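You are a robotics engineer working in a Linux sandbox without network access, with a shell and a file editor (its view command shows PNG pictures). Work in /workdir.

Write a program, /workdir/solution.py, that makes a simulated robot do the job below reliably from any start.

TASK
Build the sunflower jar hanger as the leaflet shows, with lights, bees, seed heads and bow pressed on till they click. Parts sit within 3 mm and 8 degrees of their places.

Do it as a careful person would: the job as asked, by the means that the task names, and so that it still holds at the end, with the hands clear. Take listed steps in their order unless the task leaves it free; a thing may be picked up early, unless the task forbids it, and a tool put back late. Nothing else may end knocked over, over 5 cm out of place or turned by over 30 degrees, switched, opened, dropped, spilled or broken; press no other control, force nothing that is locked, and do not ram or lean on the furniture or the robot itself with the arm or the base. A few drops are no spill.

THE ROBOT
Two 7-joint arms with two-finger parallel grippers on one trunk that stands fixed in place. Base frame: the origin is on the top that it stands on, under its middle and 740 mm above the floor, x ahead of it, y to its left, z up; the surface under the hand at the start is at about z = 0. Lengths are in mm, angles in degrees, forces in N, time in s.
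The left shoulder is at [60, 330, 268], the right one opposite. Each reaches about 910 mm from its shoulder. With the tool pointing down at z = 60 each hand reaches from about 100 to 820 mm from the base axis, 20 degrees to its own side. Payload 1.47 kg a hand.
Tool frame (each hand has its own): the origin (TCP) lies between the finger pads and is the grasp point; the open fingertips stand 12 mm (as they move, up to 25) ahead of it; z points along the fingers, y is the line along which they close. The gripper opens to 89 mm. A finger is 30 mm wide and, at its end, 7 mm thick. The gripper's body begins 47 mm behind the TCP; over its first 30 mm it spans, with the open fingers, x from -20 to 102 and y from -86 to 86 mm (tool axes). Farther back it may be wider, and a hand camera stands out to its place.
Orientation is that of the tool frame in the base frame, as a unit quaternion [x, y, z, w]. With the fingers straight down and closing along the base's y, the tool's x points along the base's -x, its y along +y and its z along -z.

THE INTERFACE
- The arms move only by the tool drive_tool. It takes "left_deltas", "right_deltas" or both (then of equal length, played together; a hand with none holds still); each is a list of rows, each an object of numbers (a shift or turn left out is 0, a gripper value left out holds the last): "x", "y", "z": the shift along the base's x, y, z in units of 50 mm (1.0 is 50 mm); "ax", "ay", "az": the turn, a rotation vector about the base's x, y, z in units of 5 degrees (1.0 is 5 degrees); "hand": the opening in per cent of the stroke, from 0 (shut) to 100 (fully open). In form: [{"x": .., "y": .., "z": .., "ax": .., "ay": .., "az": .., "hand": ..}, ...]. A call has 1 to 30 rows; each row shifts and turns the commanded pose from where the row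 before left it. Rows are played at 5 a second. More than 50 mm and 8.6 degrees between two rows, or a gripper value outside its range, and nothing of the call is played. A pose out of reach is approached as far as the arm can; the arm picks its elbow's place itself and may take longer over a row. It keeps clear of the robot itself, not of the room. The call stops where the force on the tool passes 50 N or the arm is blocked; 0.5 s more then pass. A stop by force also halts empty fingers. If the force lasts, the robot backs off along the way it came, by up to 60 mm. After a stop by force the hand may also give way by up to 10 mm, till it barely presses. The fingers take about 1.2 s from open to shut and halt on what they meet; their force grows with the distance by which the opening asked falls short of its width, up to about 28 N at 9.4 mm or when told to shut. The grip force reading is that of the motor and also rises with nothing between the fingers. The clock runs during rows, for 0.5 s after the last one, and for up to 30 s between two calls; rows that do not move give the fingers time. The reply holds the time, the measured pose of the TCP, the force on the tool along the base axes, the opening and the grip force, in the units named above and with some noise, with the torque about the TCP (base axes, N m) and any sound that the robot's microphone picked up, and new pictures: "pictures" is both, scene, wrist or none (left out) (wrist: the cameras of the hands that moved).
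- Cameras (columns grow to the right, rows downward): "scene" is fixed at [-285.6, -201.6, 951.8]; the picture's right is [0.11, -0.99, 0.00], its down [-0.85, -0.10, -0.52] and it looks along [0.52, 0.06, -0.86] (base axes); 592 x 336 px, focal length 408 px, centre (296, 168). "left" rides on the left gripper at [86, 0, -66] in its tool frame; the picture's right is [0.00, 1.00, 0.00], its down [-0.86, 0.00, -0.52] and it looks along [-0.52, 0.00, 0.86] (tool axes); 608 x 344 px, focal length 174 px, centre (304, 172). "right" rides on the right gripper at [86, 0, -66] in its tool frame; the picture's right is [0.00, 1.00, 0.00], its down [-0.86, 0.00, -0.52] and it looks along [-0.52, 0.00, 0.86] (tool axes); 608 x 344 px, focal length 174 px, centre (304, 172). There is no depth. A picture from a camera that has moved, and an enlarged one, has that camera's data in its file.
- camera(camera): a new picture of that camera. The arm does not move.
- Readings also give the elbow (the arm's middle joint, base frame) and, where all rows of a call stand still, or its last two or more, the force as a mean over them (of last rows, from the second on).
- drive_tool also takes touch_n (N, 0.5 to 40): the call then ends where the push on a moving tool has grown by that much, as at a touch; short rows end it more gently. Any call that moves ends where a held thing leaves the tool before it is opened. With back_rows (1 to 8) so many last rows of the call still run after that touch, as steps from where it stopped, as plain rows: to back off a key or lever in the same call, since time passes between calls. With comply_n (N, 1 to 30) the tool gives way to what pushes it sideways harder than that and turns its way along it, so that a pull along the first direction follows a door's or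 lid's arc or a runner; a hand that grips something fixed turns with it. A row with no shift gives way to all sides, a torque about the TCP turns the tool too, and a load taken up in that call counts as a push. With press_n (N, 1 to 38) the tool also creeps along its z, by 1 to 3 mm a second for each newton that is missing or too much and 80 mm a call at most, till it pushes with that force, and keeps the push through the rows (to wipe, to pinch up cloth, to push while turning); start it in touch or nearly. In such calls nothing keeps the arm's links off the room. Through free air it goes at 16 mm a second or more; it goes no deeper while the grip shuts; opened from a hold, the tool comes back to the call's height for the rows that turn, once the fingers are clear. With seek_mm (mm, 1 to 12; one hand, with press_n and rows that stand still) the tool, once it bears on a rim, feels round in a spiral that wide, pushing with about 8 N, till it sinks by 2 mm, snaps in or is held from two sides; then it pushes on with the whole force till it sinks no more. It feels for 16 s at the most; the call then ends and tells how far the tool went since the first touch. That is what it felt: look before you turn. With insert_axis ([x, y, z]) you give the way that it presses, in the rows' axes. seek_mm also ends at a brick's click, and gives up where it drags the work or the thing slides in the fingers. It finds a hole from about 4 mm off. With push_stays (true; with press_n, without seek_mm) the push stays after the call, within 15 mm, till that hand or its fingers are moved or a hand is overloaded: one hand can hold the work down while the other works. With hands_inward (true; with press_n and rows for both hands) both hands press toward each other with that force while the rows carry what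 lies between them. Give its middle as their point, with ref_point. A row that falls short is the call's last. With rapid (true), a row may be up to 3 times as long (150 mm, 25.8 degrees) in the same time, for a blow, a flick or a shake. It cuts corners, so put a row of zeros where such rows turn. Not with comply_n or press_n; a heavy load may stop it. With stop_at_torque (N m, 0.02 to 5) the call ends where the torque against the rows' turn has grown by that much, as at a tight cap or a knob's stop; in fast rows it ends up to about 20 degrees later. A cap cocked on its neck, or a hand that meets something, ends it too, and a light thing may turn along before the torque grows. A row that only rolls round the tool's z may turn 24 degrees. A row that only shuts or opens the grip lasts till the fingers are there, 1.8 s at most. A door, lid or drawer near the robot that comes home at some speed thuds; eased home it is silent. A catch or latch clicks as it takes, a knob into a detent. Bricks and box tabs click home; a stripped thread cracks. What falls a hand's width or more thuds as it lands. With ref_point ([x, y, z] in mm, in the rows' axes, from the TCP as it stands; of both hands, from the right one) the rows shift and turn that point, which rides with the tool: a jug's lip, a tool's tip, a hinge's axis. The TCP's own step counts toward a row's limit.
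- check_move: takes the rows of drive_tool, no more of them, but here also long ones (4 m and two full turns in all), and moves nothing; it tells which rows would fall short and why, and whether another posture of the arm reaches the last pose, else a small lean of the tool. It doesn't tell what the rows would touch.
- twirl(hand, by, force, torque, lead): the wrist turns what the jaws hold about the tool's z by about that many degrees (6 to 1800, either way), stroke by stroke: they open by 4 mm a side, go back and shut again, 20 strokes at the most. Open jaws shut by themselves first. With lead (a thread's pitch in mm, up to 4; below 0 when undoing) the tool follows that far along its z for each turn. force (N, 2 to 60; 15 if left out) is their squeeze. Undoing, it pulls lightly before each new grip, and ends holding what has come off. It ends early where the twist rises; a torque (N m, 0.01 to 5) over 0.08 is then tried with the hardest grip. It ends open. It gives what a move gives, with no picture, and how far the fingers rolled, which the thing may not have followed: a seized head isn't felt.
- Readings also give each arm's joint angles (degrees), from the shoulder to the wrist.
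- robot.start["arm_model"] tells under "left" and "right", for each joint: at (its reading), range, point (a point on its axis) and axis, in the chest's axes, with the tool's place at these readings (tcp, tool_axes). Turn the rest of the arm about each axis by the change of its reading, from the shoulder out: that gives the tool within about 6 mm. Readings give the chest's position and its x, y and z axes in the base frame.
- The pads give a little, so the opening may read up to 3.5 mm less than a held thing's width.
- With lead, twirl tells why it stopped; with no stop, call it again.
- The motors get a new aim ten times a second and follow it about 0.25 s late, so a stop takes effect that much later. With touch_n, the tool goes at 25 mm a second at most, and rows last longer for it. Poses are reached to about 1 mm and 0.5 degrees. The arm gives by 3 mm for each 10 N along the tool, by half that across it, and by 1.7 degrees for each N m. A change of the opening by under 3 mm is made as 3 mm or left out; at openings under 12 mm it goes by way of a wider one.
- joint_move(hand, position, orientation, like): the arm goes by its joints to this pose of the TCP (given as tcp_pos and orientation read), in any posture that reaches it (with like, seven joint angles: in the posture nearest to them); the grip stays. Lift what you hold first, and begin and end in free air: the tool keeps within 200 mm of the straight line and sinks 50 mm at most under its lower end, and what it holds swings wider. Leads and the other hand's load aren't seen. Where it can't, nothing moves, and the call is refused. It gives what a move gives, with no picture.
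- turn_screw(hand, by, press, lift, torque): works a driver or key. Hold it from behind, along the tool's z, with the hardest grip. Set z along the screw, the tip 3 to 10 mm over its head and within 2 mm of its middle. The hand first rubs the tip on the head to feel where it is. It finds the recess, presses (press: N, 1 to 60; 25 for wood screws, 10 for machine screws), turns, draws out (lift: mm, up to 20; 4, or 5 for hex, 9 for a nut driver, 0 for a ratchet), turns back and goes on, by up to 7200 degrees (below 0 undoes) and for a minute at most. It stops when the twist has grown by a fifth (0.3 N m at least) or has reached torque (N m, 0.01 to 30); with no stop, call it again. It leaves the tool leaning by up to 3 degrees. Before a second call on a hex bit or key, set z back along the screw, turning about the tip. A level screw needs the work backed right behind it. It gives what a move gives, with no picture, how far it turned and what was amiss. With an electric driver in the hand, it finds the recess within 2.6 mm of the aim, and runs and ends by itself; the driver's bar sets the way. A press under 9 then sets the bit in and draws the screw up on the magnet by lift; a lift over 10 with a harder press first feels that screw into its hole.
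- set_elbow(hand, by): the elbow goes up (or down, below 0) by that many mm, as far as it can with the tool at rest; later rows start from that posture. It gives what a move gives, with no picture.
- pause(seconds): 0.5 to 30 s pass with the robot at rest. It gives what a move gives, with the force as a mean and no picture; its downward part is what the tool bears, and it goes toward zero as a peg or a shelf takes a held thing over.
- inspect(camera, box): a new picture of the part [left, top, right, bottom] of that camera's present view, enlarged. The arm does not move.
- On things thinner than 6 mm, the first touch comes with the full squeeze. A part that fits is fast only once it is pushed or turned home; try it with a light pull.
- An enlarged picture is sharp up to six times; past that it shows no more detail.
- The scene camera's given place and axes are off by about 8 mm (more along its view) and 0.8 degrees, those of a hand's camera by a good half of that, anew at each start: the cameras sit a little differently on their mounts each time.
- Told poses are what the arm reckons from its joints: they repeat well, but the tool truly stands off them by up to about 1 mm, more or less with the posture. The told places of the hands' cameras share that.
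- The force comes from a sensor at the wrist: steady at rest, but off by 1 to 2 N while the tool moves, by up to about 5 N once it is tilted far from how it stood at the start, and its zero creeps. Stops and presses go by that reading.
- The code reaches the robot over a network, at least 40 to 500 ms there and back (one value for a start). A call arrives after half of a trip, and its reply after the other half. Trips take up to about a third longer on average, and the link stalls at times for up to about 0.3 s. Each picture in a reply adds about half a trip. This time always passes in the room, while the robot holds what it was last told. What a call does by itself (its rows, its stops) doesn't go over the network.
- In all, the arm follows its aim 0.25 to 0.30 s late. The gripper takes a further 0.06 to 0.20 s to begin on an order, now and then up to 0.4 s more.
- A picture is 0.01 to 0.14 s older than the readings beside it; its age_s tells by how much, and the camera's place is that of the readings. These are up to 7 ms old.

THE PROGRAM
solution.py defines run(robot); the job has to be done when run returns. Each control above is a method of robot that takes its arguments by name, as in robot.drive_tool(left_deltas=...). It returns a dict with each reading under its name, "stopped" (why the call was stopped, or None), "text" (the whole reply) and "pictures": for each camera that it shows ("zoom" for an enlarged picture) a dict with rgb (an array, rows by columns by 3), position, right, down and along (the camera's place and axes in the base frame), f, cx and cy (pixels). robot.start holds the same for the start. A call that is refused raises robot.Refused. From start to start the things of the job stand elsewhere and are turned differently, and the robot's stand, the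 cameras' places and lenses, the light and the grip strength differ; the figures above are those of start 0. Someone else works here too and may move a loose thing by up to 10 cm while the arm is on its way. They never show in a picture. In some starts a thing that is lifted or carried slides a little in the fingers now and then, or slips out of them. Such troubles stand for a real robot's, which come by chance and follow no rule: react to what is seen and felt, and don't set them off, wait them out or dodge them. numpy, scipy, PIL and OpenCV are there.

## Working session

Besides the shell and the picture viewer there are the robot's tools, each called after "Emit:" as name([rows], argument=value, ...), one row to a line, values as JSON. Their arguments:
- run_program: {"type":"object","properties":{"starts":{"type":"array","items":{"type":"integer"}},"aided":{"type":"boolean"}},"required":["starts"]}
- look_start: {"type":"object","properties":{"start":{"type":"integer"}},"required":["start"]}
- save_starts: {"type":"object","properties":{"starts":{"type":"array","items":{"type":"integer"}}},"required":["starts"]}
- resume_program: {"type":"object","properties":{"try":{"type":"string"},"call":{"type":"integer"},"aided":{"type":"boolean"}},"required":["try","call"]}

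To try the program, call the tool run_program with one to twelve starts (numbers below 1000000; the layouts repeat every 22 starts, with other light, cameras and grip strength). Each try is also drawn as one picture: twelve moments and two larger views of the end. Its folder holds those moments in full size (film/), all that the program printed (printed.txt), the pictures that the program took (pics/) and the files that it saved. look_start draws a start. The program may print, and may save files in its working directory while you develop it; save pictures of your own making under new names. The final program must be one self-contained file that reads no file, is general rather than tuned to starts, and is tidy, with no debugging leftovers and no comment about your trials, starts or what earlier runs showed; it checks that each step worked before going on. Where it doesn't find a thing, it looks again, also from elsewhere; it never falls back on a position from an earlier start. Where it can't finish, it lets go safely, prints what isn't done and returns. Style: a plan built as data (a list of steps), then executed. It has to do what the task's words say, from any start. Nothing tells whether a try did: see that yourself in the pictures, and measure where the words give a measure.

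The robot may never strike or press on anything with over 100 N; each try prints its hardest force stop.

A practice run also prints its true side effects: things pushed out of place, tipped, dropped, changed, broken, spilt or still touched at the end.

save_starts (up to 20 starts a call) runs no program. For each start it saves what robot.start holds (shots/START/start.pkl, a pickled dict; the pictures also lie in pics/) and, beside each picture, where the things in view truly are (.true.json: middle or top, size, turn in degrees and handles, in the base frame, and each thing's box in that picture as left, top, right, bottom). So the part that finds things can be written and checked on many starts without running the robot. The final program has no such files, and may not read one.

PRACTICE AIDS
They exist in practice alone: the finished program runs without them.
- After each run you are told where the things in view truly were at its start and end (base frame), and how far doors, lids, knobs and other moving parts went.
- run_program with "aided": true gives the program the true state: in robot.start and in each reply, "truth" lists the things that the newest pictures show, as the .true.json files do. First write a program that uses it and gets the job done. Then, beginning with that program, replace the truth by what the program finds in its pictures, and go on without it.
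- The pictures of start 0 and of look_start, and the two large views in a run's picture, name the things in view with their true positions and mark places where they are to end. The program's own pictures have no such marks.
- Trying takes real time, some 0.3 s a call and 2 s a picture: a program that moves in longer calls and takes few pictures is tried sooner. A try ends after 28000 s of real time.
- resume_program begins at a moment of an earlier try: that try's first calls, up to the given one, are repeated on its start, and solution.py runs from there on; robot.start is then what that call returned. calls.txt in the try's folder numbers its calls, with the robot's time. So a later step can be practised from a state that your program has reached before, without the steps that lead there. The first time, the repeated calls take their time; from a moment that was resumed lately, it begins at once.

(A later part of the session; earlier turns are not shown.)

```bash
cd /workdir; cat dev/src/00_head.py dev/src/10_shapes.py
```

```text
"""Build the sunflower jar hanger as the leaflet shows.

Lengths are in mm, angles in degrees; poses are 4 x 4 matrices in the base frame.
"""
import heapq
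from dataclasses import dataclass, field, replace
from functools import cached_property

import cv2
import numpy as np
from scipy.optimize import minimize
from scipy.spatial import ConvexHull, cKDTree
from scipy.spatial.transform import Rotation


class Trouble(Exception):
    """Something didn't go as planned; the message says what."""


class Dropped(Trouble):
    """What a hand held is no longer in it."""


# ---------------------------------------------------------------- geometry

UP = np.array([0.0, 0.0, 1.0])


def about(axis, degrees):
    """Rotation matrices about the x, y or z axis (0, 1, 2)."""
    angle = np.radians(degrees)
    i, j = (axis + 1) % 3, (axis + 2) % 3
    R = np.zeros(np.shape(angle) + (3, 3))
    R[..., axis, axis] = 1
    R[..., i, i] = R[..., j, j] = np.cos(angle)
    R[..., j, i] = np.sin(angle)
    R[..., i, j] = -R[..., j, i]
    return R


def pose(position=(0, 0, 0), R=np.eye(3)):
    T = np.eye(4)
    T[:3, :3], T[:3, 3] = R, position
    return T


def flat(x=0.0, y=0.0, z=0.0, yaw=0.0):
    return pose((x, y, z), about(2, yaw))


def twist(v):
    """The pose of a shift v[:3] and a rotation vector v[3:]."""
    return pose(v[:3], Rotation.from_rotvec(v[3:], degrees=True).as_matrix())


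def inverse(T):
    return np.linalg.inv(T)


def apply(T, points):
    return np.asarray(points, float) @ np.swapaxes(T[..., :3, :3], -1, -2) + (
        T[:3, 3] if T.ndim == 2 else T[..., None, :3, 3])


def raised(T, by):
    return flat(z=by) @ T


def difference(A, B):
    """Shift and rotation vector that lead from A to B, in the base's axes."""
    turn = B[..., :3, :3] @ np.swapaxes(A[..., :3, :3], -1, -2)
    return np.concatenate([B[..., :3, 3] - A[..., :3, 3],
                           Rotation.from_matrix(turn).as_rotvec(degrees=True)], -1)


def apart(A, B):
    """Distance and angle between two poses."""
    d = difference(A, B)
    return norm(d[..., :3]), norm(d[..., 3:])


def norm(v):
    return np.linalg.norm(v, axis=-1)


def unit(v):
    return v / np.maximum(norm(v), 1e-9)[..., None]


def wrap(degrees, period=360.0):
    return (degrees + period / 2) % period - period / 2


def yaw_of(T):
    return np.degrees(np.arctan2(T[1, 0], T[0, 0]))


def levelled(T):
    """The nearest pose that stands upright on the table."""
    return flat(*T[:2, 3], 0, yaw_of(T))


def lean_of(T):
    """The angle between a pose's z axis and the vertical line."""
    return np.degrees(np.arccos(np.minimum(np.abs(T[..., 2, 2]), 1)))


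def downward(yaw, tilt=0.0):
    """Tool axes with the camera facing along yaw and the fingers leaning that way by tilt."""
    return about(2, yaw) @ about(1, 180.0 - tilt)
# ---------------------------------------------------------------- what the things look like

# Paints: colour as a share of the table's, the least and most that light and shade make of it, and its scatter.
PAINTS = {
    "table": (1.0, 1.0, 1.0, 0.5, 1.5, 0.045), "white": (1.16, 1.17, 1.19, 0.5, 1.2, 0.06),
    "black": (0.29, 0.28, 0.29, 0.3, 1.4, 0.07), "check": (0.5, 0.5, 0.5, 0.2, 1.5, 0.07),
    "hole": (0.25, 0.25, 0.25, 0.0, 1.4, 0.12), "blue": (0.69, 0.92, 1.0, 0.3, 1.25, 0.07),
    "green": (0.44, 0.65, 0.39, 0.25, 1.6, 0.06), "red": (0.72, 0.29, 0.32, 0.3, 1.6, 0.07),
    "brown": (0.56, 0.36, 0.27, 0.3, 1.3, 0.06), "raffia": (0.72, 0.49, 0.35, 0.4, 1.4, 0.06),
    "orange": (1.1, 0.68, 0.24, 0.4, 1.55, 0.07), "yellow": (1.14, 0.95, 0.29, 0.4, 1.5, 0.08),
    "honey": (1.3, 1.0, 0.54, 0.6, 1.2, 0.1), "pink": (1.31, 1.21, 1.15, 0.65, 1.15, 0.08),
    "ochre": (1.09, 0.84, 0.27, 0.45, 1.25, 0.1), "gold": (0.91, 0.72, 0.44, 0.45, 1.25, 0.07),
    "cream": (1.2, 1.1, 0.8, 0.55, 1.2, 0.08), "wood": (1.0, 0.86, 0.68, 0.45, 1.3, 0.07),
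    "brass": (0.55, 0.52, 0.25, 0.4, 1.6, 0.12)}
PALETTE = np.array(list(PAINTS.values()), np.float32)


def oval(rx, ry=None, at=(0, 0), count=28):
    angles = np.linspace(0, 2 * np.pi, count, endpoint=False)
    return np.c_[rx * np.cos(angles), (ry or rx) * np.sin(angles)] + at


def rounded(x0, x1, half, r):
    """A rectangle with rounded corners."""
    arcs = [np.roll(oval(r, count=48), -12 * k, 0)[:13] + corner for k, corner in enumerate(
        [(x1 - r, half - r), (x0 + r, half - r), (x0 + r, r - half), (x1 - r, r - half)])]
    return np.vstack([np.r_[np.linspace(arcs[k - 1][-1], arcs[k][0], 10)[1:-1], arcs[k]] for k in range(4)])


def level(outline, z):
    return np.c_[outline, np.full(len(outline), float(z))]


def turned(outline, degrees):
    return outline @ about(2, degrees)[:2, :2].T


def slab(outline, z0, z1, paint, layer=0, side=None):
    """The sides and the top face of a flat convex body."""
    return [(np.vstack([level(outline, z0), level(outline, z1)]), side or paint, layer),
            (level(outline, z1), paint, layer + 1)]


def lathe(profile, paint, layer=0, at=(0, 0)):
    """A round body, given by radii and heights."""
    return [(np.vstack([level(oval(r, at=at), z) for r, z in profile]), paint, layer)]


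def spots(places, radius, z, paint, layer):
    return [(level(oval(radius, at=at), z), paint, layer) for at in places]


class Shape:
    """A thing as convex pieces (points, paint, layer); a later layer covers an earlier one."""

    def __init__(self, pieces):
        self.pieces = pieces
        self.points = np.vstack([piece[0] for piece in pieces])
        self.first = np.cumsum([0] + [len(piece[0]) for piece in pieces])
        self.middles = np.array([(piece[0].min(0) + piece[0].max(0)) / 2 for piece in pieces])
        self.paints = np.array([list(PAINTS).index(piece[1]) for piece in pieces] + [-1])
        self.layers = np.array([piece[2] for piece in pieces] + [-1])
        self.radius, self.height = norm(self.points[:, :2]).max(), self.points[:, 2].max()
        self.outline = ConvexHull(self.points[:, :2])
        self.area = self.outline.volume

    def above(self, z):
        """The shape without what lies under that height."""
        return Shape([(np.maximum(points, [-np.inf, -np.inf, z]), paint, layer) for points, paint, layer in self.pieces])

    @cached_property
    def cloud(self):
        """Points that cover the thing from above and from the sides."""
        rows = []
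        for points, _, _ in self.pieces:
            low, high = points.min(0), points.max(0)
            hull = ConvexHull(points[:, :2])
            grid = np.mgrid[low[0]:high[0]:3, low[1]:high[1]:3].reshape(2, -1).T
            rows.append(level(grid[(grid @ hull.equations[:, :2].T + hull.equations[:, 2]).max(1) < 0], high[2]))
            rows += [level(points[hull.vertices, :2], z) for z in np.arange(high[2], low[2], -6)]
        rows = np.vstack(rows)
        return rows[np.unique(np.round(rows / 2), axis=0, return_index=True)[1]]


def leaf_shape():
    x = np.linspace(-30, 30, 21)
    y = np.sqrt(41.1 ** 2 - x ** 2) - 28.1
    return Shape(slab(np.vstack([np.c_[x, y], np.c_[x, -y]]), 0, 9, "green") + spots([(-12, 0), (12, 0)], 3, 9, "hole", 2))


def plate_shape():
    outline = np.vstack([turned(oval(2.0, at=(28.7, 0), count=24)[[-2, -1, 0, 1, 2]], 30 + 60 * k) for k in range(6)])
    dots = [(-16.2, 6.3), (-16.2, -13.0), (6.8, -19.0), (10.0, 0.0)]
    return Shape(slab(outline, 0, 9, "honey", side="raffia") + spots(dots, 5.7, 9, "pink", 2)
                 + spots([(-21, -9), (-21, 9)], 2.4, 9, "hole", 3))


def band_shape():
    return Shape(slab(rounded(-16, 16, 75, 5.3), 0.3, 11, "raffia") + spots([(0, -42), (0, 42)], 3.45, 11, "hole", 2))


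def ring_shape(radius, paint):
    petal = radius * np.array([[0, 0], [0.7605, -0.1736], [0.9, -0.1], [1, 0], [0.9, 0.1], [0.7605, 0.1736]])
    pieces = [piece for k in range(14) for piece in slab(turned(petal, k * 360 / 14), 0, 3, paint)]
    return Shape(pieces + slab(oval(12), 3, 12, paint, 2) + spots([(0, 0)], 3.4, 12, "hole", 4))


def head_shape(radius, paint):
    return Shape(lathe([(radius, 0), (radius, 9.3), (radius - 3, 12)], paint))


def bee_shape():
    cuts, pieces = [-16, -10.55, -7.1, -3.85, 3.9, 7.45, 11.55, 16], []
    for k, ends in enumerate(zip(cuts, cuts[1:])):
        rim = np.vstack([np.sqrt(1 - (x / 16) ** 2) * oval(8.4, 5)[:15] @ [[0, 1, 0], [0, 0, 1]] + [x, 0, 9]
                         for x in np.linspace(*ends, 7)])
        pieces.append((np.vstack([rim, rim * [1, 1, 0]]), ("black", "ochre")[k % 2], 0))
    wing = turned(oval(7.5, 3.65), 28) + (1, 4.8)
    return Shape(pieces + [(np.vstack([level(wing, 13.5), level(wing, 14.7)]) * [1, side, 1], "white", 1) for side in (-1, 1)])


def light_shape():
    dome = [(6.55 * np.cos(a), 27.6 + 6.55 * np.sin(a)) for a in np.linspace(0, 1.5, 6)]
    return Shape(lathe([(5.1, 0), (6, 1.2), (6, 23.8)], "white") + lathe([(6.35, 23.8)] + dome, "cream"))


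def bow_shape():
    y, half, top = np.array([[7, 13.4, 23, 28.8], [5.7, 8.8, 10.6, 11.4], [1.5, 5, 7, 2.8]])
    loop = np.vstack([np.c_[a * half, y, 7.2 + b * top] for a in (-1, 1) for b in (-1, 1)])
    tails = [np.array([[7, 3, 4], [4, 9, 4], [27, 19.5, 2], point]) for point in ([27, 26.5, 2], [34, 16, 2])]
    pieces = [(cloth * [1, side, 1], "check", layer)
              for layer, cloth in zip((0, 0, 1), (*tails, loop)) for side in (-1, 1)]
    return Shape(pieces + lathe([(8, 0), (8, 12), (5, 16)], "gold", 1) + spots([(0, 0)], 5, 16, "gold", 2))


BOARD_TOP = 12.0
LIGHT_HOLES = [(-56, 84), (36, 91), (136, 80), (-24, -86), (72, -88)]
BAND_PINS = [(-139, 42), (-139, -42)]
PLATE_PINS = [(-103, -43), (-103, -61)]
BEE_PINS = [(-70, 14), (-22, -40), (134, -76)]
LEAF_PLACES = [(68, 64, 20), (124, 22, 62), (34, -58, 15)]
POSTS = {"large": (2, 36), "small": (90, -32)}


def board_shape():
    def pin(at, radius, top, paint, foot=BOARD_TOP):
        return lathe([(radius, foot), (radius, top - 1.2), (radius - 0.8, top)], paint, 4, at)

    body, neck = rounded(-112.3, 160, 105, 37), rounded(-160, -90, 70, 6.5)
    pieces = slab(body, 0, BOARD_TOP, "blue") + slab(neck, 0, BOARD_TOP, "blue")
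    pieces += spots(LIGHT_HOLES, 6, BOARD_TOP, "hole", 2)
    pieces += pin(BAND_PINS[0], 3, 29, "wood") + pin(BAND_PINS[1], 3, 23, "wood")
    for at in PLATE_PINS + BEE_PINS:
        pieces += pin(at, 1.85, 20.7 if at in PLATE_PINS else 17.3, "brass")
    for x, y, yaw in LEAF_PLACES:
        for at in turned(np.array([[-12, 0], [12, 0]]), yaw) + (x, y):
            pieces += pin(at, 2.45, 20.8, "wood")
    for at in POSTS.values():
        pieces += slab(oval(14, at=at), BOARD_TOP, 22, "wood", 2) + pin(at, 3, 53, "wood", 22)
    return Shape(pieces)


def rack_shape():
    return Shape(slab(rounded(-20, 20, 90, 3), 0, 16, "wood") + spots([(0, y) for y in range(-72, 73, 36)], 6.5, 16, "hole", 2))


def fingertip(opening):
    """How far the fingertips stand ahead of the TCP."""
    return np.sqrt(55.0 ** 2 - (opening / 2 - 8.5) ** 2) - 29.8


UPRIGHT = np.eye(4)


@dataclass(eq=False)
class Hold:
    """A way to grip a thing that rests on a level surface."""
    width: float
    jaws: tuple  # yaws of the hand
    band: tuple  # heights between which the pads bear on it
    at: tuple = (0.0, 0.0)
    tilts: tuple = (0, 14, -14, 27, -28, -42)
    rest: np.ndarray = field(default_factory=lambda: UPRIGHT)
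    shut: float = 0.0  # opening to ask for

    @cached_property
    def tools(self):
        """The tool's poses, in the thing's frame."""
        x, z = np.mgrid[-15:16, 0:38].reshape(2, -1)
        tools = []
        for R in (downward(yaw, tilt) for tilt in self.tilts for yaw in self.jaws):
            pad = np.c_[x, 0 * x, fingertip(self.width) - z] @ R.T
            height = self.band[0] - pad[:, 2].min()
            bearing = pad[pad[:, 2] + height < self.band[1], :2].mean(0)
            tools.append(inverse(self.rest) @ pose((*(self.at - bearing), height), R))
        return np.array(tools)


@dataclass(eq=False)
class Kind:
    """A sort of thing, and how it is recognised and handled."""
    name: str
    shape: Shape
    turns: int  # into how many like sectors it falls about its upright axis; 0 if it is round
    clear: float  # share of its edges that a good picture shows
    holds: tuple = ()
    guesses: int = 1  # how many turns of it look much alike
    deck: float = 0.0  # height of its top, if other things can lie on it

    @cached_property
    def rests(self):
        """The ways in which it may lie on a level surface."""
        return list({id(rest): rest for rest in [UPRIGHT, *(hold.rest for hold in self.holds)]}.values())

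    def yaws(self, step):
        """Turns that differ in looks, about step degrees apart."""
        period = 360 / self.turns if self.turns else step
        return np.linspace(0, period, max(round(period / step), 1), endpoint=False)

    def alike(self, T):
        """The poses in which it would lie just as in T."""
        return np.array([T @ flat(yaw=yaw) for yaw in np.linspace(0, 360, self.turns or 12, endpoint=False)])


AROUND = tuple(range(0, 360, 30))
LYING = flat(z=6.2) @ pose(R=about(1, 89.0)) @ flat(z=-27.5)
BOARD = Kind("board", board_shape(), 1, 0.72, guesses=2, deck=BOARD_TOP)
RACK = Kind("rack", rack_shape(), 2, 0.72, deck=16)
LEAF = Kind("leaf", leaf_shape(), 2, 0.9, (Hold(26, (0, 180), (1.8, 9)),))
PLATE = Kind("plate", plate_shape(), 1, 0.78, (Hold(54, tuple(range(30, 360, 60)), (1.8, 9)),), 6, deck=9)
BAND = Kind("band", band_shape(), 2, 0.85, (Hold(32, (90, 270), (1.8, 11)),), deck=11)
BEE = Kind("bee", bee_shape(), 1, 0.77, (Hold(19, (0, 180), (1.8, 14)),), 4)
LIGHT = Kind("light", light_shape(), 0, 0.66, (
    Hold(13, AROUND, (14, 32)),
    Hold(13, (0, 180), (1.2, 12.4), (-3.8, 0), (25, 22, 0, -25, -45, -65), LYING),
    Hold(34, (90, 270), (1.2, 12.4), (-10.5, 0), (0, 25, -25, -45, -60), LYING)), 18)
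RINGS = {(size, paint): Kind(f"{size} {paint} ring", ring_shape(radius, paint), 14, 0.77,
                             (Hold(24, tuple(np.arange(14) * 360 / 14), (4.6, 12)),))
         for size, paint, radius in [("large", "orange", 48), ("large", "yellow", 40),
                                     ("small", "orange", 36), ("small", "yellow", 29)]}
HEADS = {size: Kind(f"{paint} seed head", head_shape(radius, paint), 0, 0.93, (Hold(2 * radius, AROUND, (1.8, 9.3)),))
         for size, paint, radius in [("large", "red", 18), ("small", "brown", 14)]}
BOW = Kind("bow", bow_shape(), 1, 0.5, (Hold(20, (90, 270), (6, 14), shut=15),), 6)
LOOSE_KINDS = [RACK, LEAF, PLATE, BAND, BEE, LIGHT, BOW, *RINGS.values(), *HEADS.values()]


@dataclass(eq=False)
class Thing:
    kind: Kind
    pose: np.ndarray

    @property
    def points(self):
        return apply(self.pose, self.kind.shape.points)

    @property
    def cloud(self):
        return apply(self.pose, self.kind.shape.cloud)

    @property
    def middle(self):
        points = self.points
        return (points.min(0) + points.max(0)) / 2

    @property
    def rest(self):
        """The way of lying that is nearest to its pose."""
        return max(self.kind.rests, key=lambda rest: rest[2, :3] @ self.pose[2, :3])

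    def covers(self, point):
        """Whether the point lies over or under the thing."""
        sides = self.kind.shape.outline.equations
        return (sides[:, :2] @ apply(inverse(self.pose), point)[:2] + sides[:, 2]).max() < 0

    def bears(self, other):
        """Whether the other thing lies on this one."""
        return other.middle[2] > self.middle[2] + 4 and self.covers(other.middle)
```

```bash
cd /workdir; cat dev/src/20_arm.py dev/src/30_space.py dev/src/60_body.py
```

```text
# ---------------------------------------------------------------- the robot's build

HANDS = ("left", "right")
OTHER = {"left": "right", "right": "left"}
SHOULDER = {"left": np.array([60.0, 330.0, 268.0]), "right": np.array([60.0, -330.0, 268.0])}
SENSE = {"left": np.array([-1, 1, -1, 1, -1, 1, -1]), "right": np.ones(7)}
AXES = (2, 1, 2, 1, 2, 1, 2)
LINKS = np.array([[0, 0, 0], [0, 0, 0], [52.5, 0, 293], [-77.5, 0, 342.5], [0, 0, 0], [-76, 0, 247], [0, 0, 0]])
LIMITS = np.array([[-175, 175], [-116, 118], [-175, 175], [30, 181], [-175, 175], [-95, 178], [-175, 175]])
TOOL_AXES = about(2, 180.0)
CAMERA_MOUNT = pose((86, 0, -66), about(1, -31.1) @ about(2, 90.0))
STROKE = 88.9

# Balls that fill the links: joint that carries it, centre from that joint, radius.
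ARM_BALLS = np.array([
    [0, 0, 55, 0, 62], [0, 0, -55, 0, 62], [1, 0, 50, 90, 58], [1, 0, -50, 90, 58], [1, 0, 0, 170, 56],
    [2, 25, 0, 235, 60], [3, 0, 50, 0, 66], [3, 0, -50, 0, 66], [3, -60, 45, 60, 66], [3, -60, -45, 60, 66],
    [3, -77, 0, 130, 52], [3, -77, 0, 195, 50], [4, 0, 40, -80, 48], [4, 0, -40, -80, 48],
    [4, 0, 45, 0, 50], [4, 0, -45, 0, 50], [5, -76, 0, -10, 52], [5, -76, 0, 50, 48]])
SHOULDER_BALLS, WRIST_BALLS = slice(0, 5), slice(12, 18)
FIXED_BALLS = np.array(
    [[60 + x, y, z, r] for y in (-330, 330) for x, z, r in
     [(0, -5, 68), (0, 50, 56), (0, 100, 56), (0, 150, 56), (0, 200, 60), (-80, 30, 40)]]
    + [[0, 0, z, 58] for z in (10, 50)] + [[x, 0, 103, 34] for x in (-85, -45, 0, 42)]
    + [[-9 - 152 * k, 0, 113 + 600 * k, 34] for k in np.linspace(0, 1, 15)] + [[-130, 0, 860, 110]])


def hand_balls(opening):
    """Balls that fill the hand (tool frame): those of the finger pads, and the others."""
    tip, y = fingertip(opening), opening / 2
    pads = [[x, s * (y + 3.5), tip - z, 3.8] for s in (-1, 1) for x in (-11.5, -4, 4, 11.5) for z in (3.8, 11)]
    pads += [[x, s * (y + 5.5), tip - z, 6.5] for s in (-1, 1) for x in (-9, 0, 9) for z in (20, 32)]
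    rest = [[0, s * dy, z, r] for s in (-1, 1) for dy, z, r in [
        (y + 12, tip - 46, 15), (y + 23, tip - 62, 17), (y + 38, tip - 73, 15), (30, -72, 28), (y / 2 + 30, -85, 22), (16, -105, 36)]]
    rest += [[-42, side, z, 17] for side in (-7, 7) for z in (-91, -107)] + [[0, 44, -163, 11]]
    rest += [[0, 0, -135, 46], [0, 0, -165, 42], [90, 0, -82, 25], [66, 0, -100, 10], [48, 0, -113, 10]]
    return np.array(pads), np.array(rest, float)


def chain(hand, q):
    """Axes and places of the seven joints, and the tool's pose, for rows of joint angles."""
    q = np.atleast_2d(q) * SENSE[hand]
    R, p = np.eye(3), np.tile(SHOULDER[hand], (len(q), 1))
    frames, places = [], []
    for i in range(7):
        R = R @ about(AXES[i], q[:, i])
        frames.append(R)
        places.append(p)
        p = p + R @ LINKS[i]
    T = np.tile(np.eye(4), (len(q), 1, 1))
    T[:, :3, :3], T[:, :3, 3] = R @ TOOL_AXES, p
    return np.stack(frames, 1), np.stack(places, 1), T


def link_balls(frames, places):
    joint = ARM_BALLS[:, 0]
    return places[:, joint] + np.einsum("nkij,kj->nki", frames[:, joint], ARM_BALLS[:, 1:4])


def follow(hand, q, goal, steps=4):
    """The joint angles to which a straight move leads: the arm takes the least joint motion."""
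    q = np.array(q, float, ndmin=2)
    for left in [*range(steps, 0, -1), 1, 1]:
        frames, places, T = chain(hand, q)
        axes = frames[:, range(7), :, AXES].swapaxes(0, 1) * SENSE[hand][:, None]
        J = np.concatenate([np.cross(axes, T[:, None, :3, 3] - places) / 1000, axes], -1)
        error = difference(T, goal) * np.repeat([1e-3, np.pi / 180], 3) / left
        q += np.degrees(J @ np.linalg.solve(J.swapaxes(1, 2) @ J + 1e-5 * np.eye(6), error[..., None]))[..., 0]
    return q


def give(hand, q):
    """How far the downward tool gives way for each newton on it, as a matrix."""
    frames, places, T = chain(hand, q)
    J = np.cross(frames[0, range(7), :, AXES], T[0, :3, 3] - places[0]) / 1000
    return J.T @ J + np.diag([0.12, 0.12, 0.28])


def slack(q):
    """Degrees left to the nearest joint limit."""
    return np.minimum(q - LIMITS[:, 0], LIMITS[:, 1] - q).min(-1)


def postures(hand, tools, least_slack):
    """Joint angles that reach the tool poses, and for each row the index of its pose."""
    upper, fore = LINKS[2], LINKS[3]
    rolls = np.arange(-168.0, 169.0, 6.0)
    index, q7 = np.repeat(np.arange(len(tools)), len(rolls)), np.tile(rolls, len(tools))
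    R6 = tools[index, :3, :3] @ TOOL_AXES @ about(2, -q7)
    wrist = tools[index, :3, 3] - R6 @ LINKS[5] - SHOULDER[hand]
    bend = (norm(wrist) ** 2 - upper @ upper - fore @ fore) / (2 * norm(upper) * norm(fore))
    q4 = np.degrees(np.arccos(np.clip(bend, -1, 1)) + np.arctan2(upper[0], upper[2]) - np.arctan2(fore[0], fore[2]))
    line = unit(upper + about(1, q4) @ fore)
    across = np.cross([0, 1.0, 0], line)
    forearm = about(1, q4) @ UP
    w = unit(wrist)
    slope = np.sum(R6[:, :, 1] * w, -1)
    e1 = unit(R6[:, :, 1] - slope[:, None] * w)
    cos = -np.sum(forearm * line, -1) * slope / (np.sum(forearm * across, -1) * np.sqrt(1.000001 - slope ** 2))
    k = np.flatnonzero((np.abs(bend) < 1) & (np.abs(cos) < 1))
    rows = []
    for side in (1, -1):
        n = cos[k, None] * e1[k] + side * np.sqrt(1 - cos[k, None] ** 2) * np.cross(w[k], e1[k])
        R3 = (np.stack([n, np.cross(w[k], n), w[k]], -1)
              @ np.stack([across[k], np.cross(line[k], across[k]), line[k]], 1))
        rest = (R3 @ about(1, q4[k])).swapaxes(1, 2) @ R6[k]
        for s in (1, -1):
            q = np.degrees(np.column_stack([
                np.arctan2(s * R3[:, 1, 2], s * R3[:, 0, 2]), s * np.arccos(np.clip(R3[:, 2, 2], -1, 1)),
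                np.arctan2(s * R3[:, 2, 1], -s * R3[:, 2, 0]), np.radians(q4[k]),
                np.arctan2(-rest[:, 0, 1], rest[:, 1, 1]), np.arctan2(-rest[:, 2, 0], rest[:, 2, 2]),
                np.radians(q7[k])]))
            rows.append(q * SENSE[hand])
    q, index = np.concatenate(rows), np.tile(index[k], 4)
    keep = (slack(q) > least_slack) & (np.abs(q[:, 2]) < 110) & (np.abs(q[:, 4]) < 150)
    return q[keep], index[keep]


def awkwardness(q):
    """Low for a posture with the elbow up, away from the limits and from full stretch."""
    return ((q[:, 2] / 70) ** 2 + (q[:, 4] / 110) ** 2 + np.maximum(25 - slack(q), 0) / 15
            + np.maximum(np.abs(q[:, 1]) - 60, 0) / 40)
# ---------------------------------------------------------------- free space and paths

LEAFLET_SIZE, LEAFLET_LEAN = (428.0, 306.0), 30.0
# The work place as seen from the middle of the leaflet's foot (x into the leaflet, y to its left).
TABLE = ((-590.0, 205.0), (-650.0, 650.0))
WALLS = np.array([[-1.0, 0.0, 205.0], [0.0, 1.0, 765.0]])
HOVER = 60.0
RANDOM = np.random.default_rng(0)


def gap_between(a, radii_a, b, radii_b):
    """Least gap between two sets of balls, for each row of a."""
    squared = (a ** 2).sum(-1)[..., None] + (b ** 2).sum(-1)[..., None, :] - 2 * a @ np.swapaxes(b, -1, -2)
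    return (np.sqrt(np.maximum(squared, 0)) - radii_a[:, None] - radii_b).min((-1, -2))


class Space:
    """The room left for one arm, with a given opening and load, among the given things."""

    def __init__(self, hand, leaflet, other_balls, things, opening, load=None, refused=()):
        self.hand, self.to_room, self.refused = hand, inverse(leaflet), refused
        self.ease = 0.0  # by how much the margins may be cut
        self.pads, self.rest = hand_balls(opening)
        self.load = np.zeros((0, 4)) if load is None else load
        self.robot = np.vstack([FIXED_BALLS, other_balls + [0, 0, 0, 25]])
        self.tree = cKDTree(things if len(things) else [[0, 0, -1e4]])

    def from_room(self, centres, radii):
        x, y, z = np.moveaxis(apply(self.to_room, centres), -1, 0)
        sin, cos = np.sin(np.radians(LEAFLET_LEAN)), np.cos(np.radians(LEAFLET_LEAN))
        front, along = z * sin - x * cos, x * sin + z * cos
        beyond = np.maximum(along - LEAFLET_SIZE[1], 0)
        profile = np.where(beyond > 0, np.hypot(front, beyond), front)
        profile = np.where(front < 0, np.maximum(z - LEAFLET_SIZE[1] * cos, 0), profile)
        gap = np.hypot(profile, np.maximum(np.abs(y) - LEAFLET_SIZE[0] / 2, 0))
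        for a, b, c in WALLS:
            gap = np.minimum(gap, a * x + b * y + c)
        return (gap - radii).min(-1)

    def from_things(self, centres, radii):
        gap = np.full(centres.shape[:-1], 100.0)
        low = centres[..., 2] - radii < 80
        gap[low] = self.tree.query(centres[low], distance_upper_bound=90)[0]
        return np.minimum((gap - radii).min(-1), 25)

    def hand_gap(self, tools):
        """Spare room round the hand at these tool poses; below 0 it is too tight."""
        small = np.vstack([self.pads, self.load])
        pads, rest = apply(tools, small[:, :3]), apply(tools, self.rest[:, :3])
        radii = self.rest[:, 3]
        return np.min([
            np.where((pads[..., 2] - small[:, 3])[:, :len(self.pads)].min(-1) > 0.5, 100, -1),
            self.from_room(pads, small[:, 3]) - 6, self.from_things(pads, small[:, 3]) - 1.5,
            gap_between(pads, small[:, 3], self.robot[:, :3], self.robot[:, 3]) - 4,
            self.from_room(rest, radii) - 8, self.from_things(rest, radii) - 4,
            (rest[..., 2] - radii).min(-1) - 6,
            gap_between(rest, radii, self.robot[:, :3], self.robot[:, 3]) - 6], 0)

    def arm_gap(self, q):
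        """Spare room round the arm's links in these postures."""
        frames, places, tools = chain(self.hand, q)
        links, radii = link_balls(frames, places), ARM_BALLS[:, 4]
        hand = np.vstack([self.rest, self.load, self.pads[::5]])
        front = np.concatenate([links[:, WRIST_BALLS], apply(tools, hand[:, :3])], 1)
        front_radii = np.concatenate([radii[WRIST_BALLS], hand[:, 3]])
        return np.min([
            self.from_room(links, radii) - 20, (links[..., 2] - radii).min(-1) - 25,
            self.from_things(links[:, WRIST_BALLS], radii[WRIST_BALLS]) - 4,
            gap_between(links[:, 5:], radii[5:], self.robot[:, :3], self.robot[:, 3]) - 10,
            gap_between(front, front_radii, links[:, SHOULDER_BALLS], radii[SHOULDER_BALLS]) - 6,
            gap_between(apply(tools, self.rest[-5:, :3]), self.rest[-5:, 3], links[:, 6:14], radii[6:14]) - 4], 0)

    def gap(self, q):
        """Spare room in these postures, for an arm on its way over the table."""
        tools = chain(self.hand, q)[2]
        return np.min([self.arm_gap(q), self.hand_gap(tools), self.height(tools) - 25], 0)

    def height(self, tools):
        """How high the hand and its load stand over the table."""
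        balls = np.vstack([self.pads, self.rest, self.load])
        return (apply(tools, balls[:, :3])[..., 2] - balls[:, 3]).min(-1)

    def reach(self, tools, near=None, rise=HOVER):
        """For each tool pose: the cost of getting there from straight above, and the posture to begin in."""
        _, first, copies = np.unique(np.round(tools, 1).reshape(-1, 16) + 0.0, return_index=True, return_inverse=True, axis=0)
        tools, copies = np.reshape(tools, (-1, 4, 4))[first], copies.reshape(np.shape(tools)[:-2])
        costs, best = np.full(len(tools), np.inf), np.zeros((len(tools), 7))
        room = np.full(len(tools), np.inf)
        for height in np.linspace(0, rise, 6 if rise else 1):
            open_ = room > 0
            room[open_] = np.minimum(room[open_], self.hand_gap(raised(tools[open_], height)) + self.ease / 3)
        open_ = np.flatnonzero(room > 0)
        q, index = postures(self.hand, tools[open_], 7 - self.ease / 2)
        index = open_[index]
        cost = awkwardness(q) + np.maximum(5 - room[index], 0) / 4
        if near is not None:
            cost += np.abs(q - near).max(1) / 250 + np.abs(q - near).mean(1) / 100
        for refused in self.refused:
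            cost += 4 * np.exp(-(np.abs(q - refused).max(1) / 30) ** 2)
        order = np.lexsort((cost, index))
        q, index, cost = q[order], index[order], cost[order]
        rank = np.arange(len(q)) - np.searchsorted(index, index)
        for low, high in ((0, 2), (2, 10), (10, 50)):
            k = np.flatnonzero((rank >= low) & (rank < high) & np.isinf(costs[index]))
            gap = self.arm_gap(q[k]) + self.ease if len(k) else np.zeros(0)
            k, gap = k[gap > 0], gap[gap > 0]
            if not len(k):
                continue
            goal = raised(tools[index[k]], rise)
            above = follow(self.hand, q[k], goal, 2)
            gap = np.minimum(gap, self.arm_gap(above) + self.ease)
            good = (gap > 0) & (slack(above) > 5 - self.ease / 3) & (apart(chain(self.hand, above)[2], goal)[0] < 1)
            for i, total, start in zip(index[k][good], (cost[k] + np.maximum(15 - gap, 0) / 15)[good], above[good]):
                if total < costs[i]:
                    costs[i], best[i] = total, start
        return costs[copies], best[copies]

    def route(self, start, goal):
        """Postures that lead from start to goal by straight moves of the joints, or None."""
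        ends = np.array([start, goal])
        need = np.minimum(self.gap(ends), 10) - 1.5
        if need[1] < -8:
            return None

        def free(a, b):
            q = np.linspace(a, b, int(np.abs(b - a).max() / 2.5) + 3)
            close = np.abs(q[:, None] - ends).max(-1) < 12
            return np.all(self.gap(q) > np.where(close, need, max(need.min(), 4)).min(-1))

        if free(start, goal):
            return [start, goal]
        tools = chain(self.hand, ends)[2]
        lifted = [follow(self.hand, ends, raised(tools, by)) for by in (40, 100, 200)]
        folded = [ends * [1, 0, 0, 0, 0, 0, 1] + [0, q2, 0, q4, 0, 180 - q2 - q4, 0]
                  for q2, q4 in ((-30, 120), (-10, 80), (0, 45))]
        mixed = [np.where(np.arange(7) == 6, pair[::-1], pair) for pair in lifted[1:] + folded]
        share = RANDOM.random((80, 1))
        scattered = share * lifted[1][0] + (1 - share) * lifted[1][1] + RANDOM.normal(0, 22, (80, 7))
        nodes = np.vstack(lifted + folded + mixed + [scattered])
        nodes = nodes[slack(nodes) > 3]
        nodes = np.vstack([ends, nodes[self.gap(nodes) > 2]])
        length = np.abs(nodes[:, None] - nodes) @ [1, 1.5, 1, 1, 0.5, 0.5, 0.3] + 25
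        queue, done = [(0.0, 0.0, [0])], set()
        while queue:
            _, so_far, way = heapq.heappop(queue)
            here = way[-1]
            if here in done or (len(way) > 1 and not free(nodes[way[-2]], nodes[here])):
                continue
            if here == 1:
                return list(nodes[way])
            done.add(here)
            for k in set(range(len(nodes))) - done:
                heapq.heappush(queue, (so_far + length[here, k] + length[k, 1] * (k != 1),
                                       so_far + length[here, k], way + [k]))
        return None


def short_legs(hand, a, b):
    """Cut a straight move of the joints into legs on which the tool runs nearly straight."""
    p = chain(hand, np.linspace(a, b, 15))[2][:, :3, 3]
    bulge = norm(p - np.linspace(p[0], p[-1], 15)).max()
    if bulge < 110 and p[:, 2].min() > min(p[0, 2], p[-1, 2]) - 25 and np.abs(b - a).max() < 170:
        return [b]
    return short_legs(hand, a, (a + b) / 2) + short_legs(hand, (a + b) / 2, b)
# ---------------------------------------------------------------- driving the robot

class Body:
    """The robot's controls, in poses and mm."""

    def __init__(self, robot):
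        self.robot, self.reading = robot, robot.start
        self.mount_error = {hand: np.eye(4) for hand in HANDS}
        self.calibrated, self.clicks = set(), 0

    def call(self, control, **arguments):
        try:
            reply = getattr(self.robot, control)(**arguments)
        except self.robot.Refused as refusal:
            raise Trouble(f"{control} was refused: {refusal}") from None
        if "left_tcp_pos" in reply:
            self.reading = reply
        self.clicks += any(sound in str(reply.get("heard")) for sound in ("snap", "click"))
        if "left the tool" in (reply.get("stopped") or ""):
            raise Dropped("the part slipped out of the fingers")
        return reply

    def tool(self, hand):
        return pose(self.reading[hand + "_tcp_pos"], Rotation.from_quat(self.reading[hand + "_orientation"]).as_matrix())

    def joints(self, hand):
        return np.array(self.reading[hand + "_joint angles"], float)

    def opening(self, hand):
        return float(self.reading[hand + "_grip_width"])

    def force(self, hand):
        return np.array(self.reading[hand + "_wrist_force"], float)

    def balls(self, hand, q=None):
        """Balls that fill that arm and its hand, as it stands or in the posture q."""
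        frames, places, tools = chain(hand, self.joints(hand) if q is None else q)
        pads, rest = hand_balls(self.opening(hand))
        small = np.vstack([rest, pads[::5]])
        return np.vstack([np.c_[link_balls(frames, places)[0], ARM_BALLS[:, 4]],
                          np.c_[apply(tools[0], small[:, :3]), small[:, 3]]])

    def shift(self, hand, change, step=25.0, opening=None, rest=0, **options):
        """Move by a shift and a rotation vector in rows of that step; returns why it stopped, or None."""
        change = np.r_[change, np.zeros(6 - len(change))]
        count = int(np.clip(np.ceil(max(norm(change[:3]) / step, norm(change[3:]) / 6)), 1, 30 - rest))
        row = dict(zip(("x", "y", "z", "ax", "ay", "az"), (change / count / np.repeat([50, 5], 3)).tolist()))
        if opening is not None:
            row["hand"] = float(np.clip(100 * opening / STROKE, 0, 100))
        return self.call("drive_tool", **{hand + "_deltas": [row] * count + [{}] * rest}, **options)["stopped"]

    def move(self, hand, goal, **options):
        return self.shift(hand, difference(self.tool(hand), goal), **options)

    def grip(self, hand, opening):
        self.shift(hand, [], opening=opening)
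        return self.opening(hand)

    def swing(self, hand, q, splits=3):
        """Go by the joints to that posture, in shorter legs if need be; returns why it stopped, or None."""
        T = chain(hand, q)[2][0]
        try:
            return self.call("joint_move", hand=hand, position=T[:3, 3].tolist(), like=q.tolist(),
                             orientation=Rotation.from_matrix(T[:3, :3]).as_quat().tolist())["stopped"]
        except Trouble:
            if not splits:
                raise
        return self.swing(hand, (self.joints(hand) + q) / 2, splits - 1) or self.swing(hand, q, splits - 1)

    def picture(self, data, hand):
        """Wrap a whole picture, with the camera's calibration applied and the robot marked in it."""
        axes = np.column_stack([data["right"], data["down"], data["along"]])
        camera = pose(data["position"], Rotation.from_matrix(axes).as_matrix())
        p = Picture(data["rgb"], camera, data["f"], np.array([data["cx"], data["cy"]]) - 0.5)
        if hand in HANDS:
            p.hand, p.tool, p.opening = hand, self.tool(hand), self.opening(hand)
            p.camera = camera @ self.mount_error[hand]
            p.hide_fingers(1.0 if hand in self.calibrated else 7.0)
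        for arm in HANDS:
            balls = self.balls(arm)
            p.hide_balls(balls[:12 if arm == hand else None] * [1, 1, 1, 0.85])
        p.hide_balls(FIXED_BALLS * [1, 1, 1, 0.8])
        colours = p.rgb[::2, ::2][p.hidden[::2, ::2] == 0]
        grey = colours[greyish(colours / np.array([153.0, 146.0, 152.0]), 0.13)]
        p.white = np.median(grey, 0) if len(grey) > 500 else np.array([153.0, 146.0, 152.0])
        return p

    def look(self, hand):
        """A new picture, taken once the arm has come to rest."""
        self.call("pause", seconds=0.5)
        return self.picture(self.call("camera", camera=hand)["pictures"][hand], hand)

    def enlarge(self, whole, points=None, margin=0.0, zoom=6.0, tiles=1):
        """The part of the present view round the points, pieced together from enlarged pictures."""
        size = np.array(whole.hidden.shape[::-1])
        low, high = np.zeros(2), size
        if points is not None:
            pixels, spread = whole.project(points), margin * whole.scale(points)[:, None]
            ahead = pixels[:, 0] > -1e4
            if not ahead.any():
                return whole
            low = np.clip((pixels - spread)[ahead].min(0), 0, size - 8)
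            high = np.clip((pixels + spread)[ahead].max(0), low + 8, size)
        zoom = min(zoom, tiles / ((high - low) / size).max())
        if zoom < 1.3:
            return whole
        tile = np.ceil(size / zoom - 1e-6).astype(int)
        count = np.minimum(np.ceil((high - low) / tile - 1e-6), tiles).astype(int)
        span = np.minimum(count * tile, size)
        corner = np.clip(np.round((low + high - span) / 2), 0, size - span).astype(int)
        k = (size / tile).min()
        part = np.s_[corner[1]:corner[1] + span[1], corner[0]:corner[0] + span[0]]
        rgb, hidden = (cv2.resize(a[part], None, fx=k, fy=k) for a in (whole.rgb, whole.hidden))
        result = replace(whole, rgb=rgb.copy(), hidden=hidden, f=whole.f * k, centre=(whole.centre - corner + 0.5) * k - 0.5)
        for index in np.ndindex(*count):
            start = corner + np.minimum(index * tile, span - tile)
            if whole.hidden[start[1]:start[1] + tile[1], start[0]:start[0] + tile[0]].mean() > 0.95:
                continue
            data = self.call("inspect", camera=whole.hand, box=np.r_[start, start + tile].tolist())["pictures"]["zoom"]
            factor = result.f / data["f"]
            warp = np.c_[factor * np.eye(2), result.centre - factor * (np.array([data["cx"], data["cy"]]) - 0.5)]
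            piece = cv2.warpAffine(data["rgb"], warp, rgb.shape[1::-1], flags=cv2.INTER_CUBIC, borderMode=cv2.BORDER_REPLICATE)
            inside = cv2.warpAffine(np.ones_like(data["rgb"][..., 0]), warp, rgb.shape[1::-1], flags=cv2.INTER_NEAREST)
            gain = np.array(cv2.mean(rgb, inside)[:3]) / np.maximum(cv2.mean(piece, inside)[:3], 1)
            cv2.copyTo(cv2.transform(piece, np.diag(gain)), inside, result.rgb)
        return result
```

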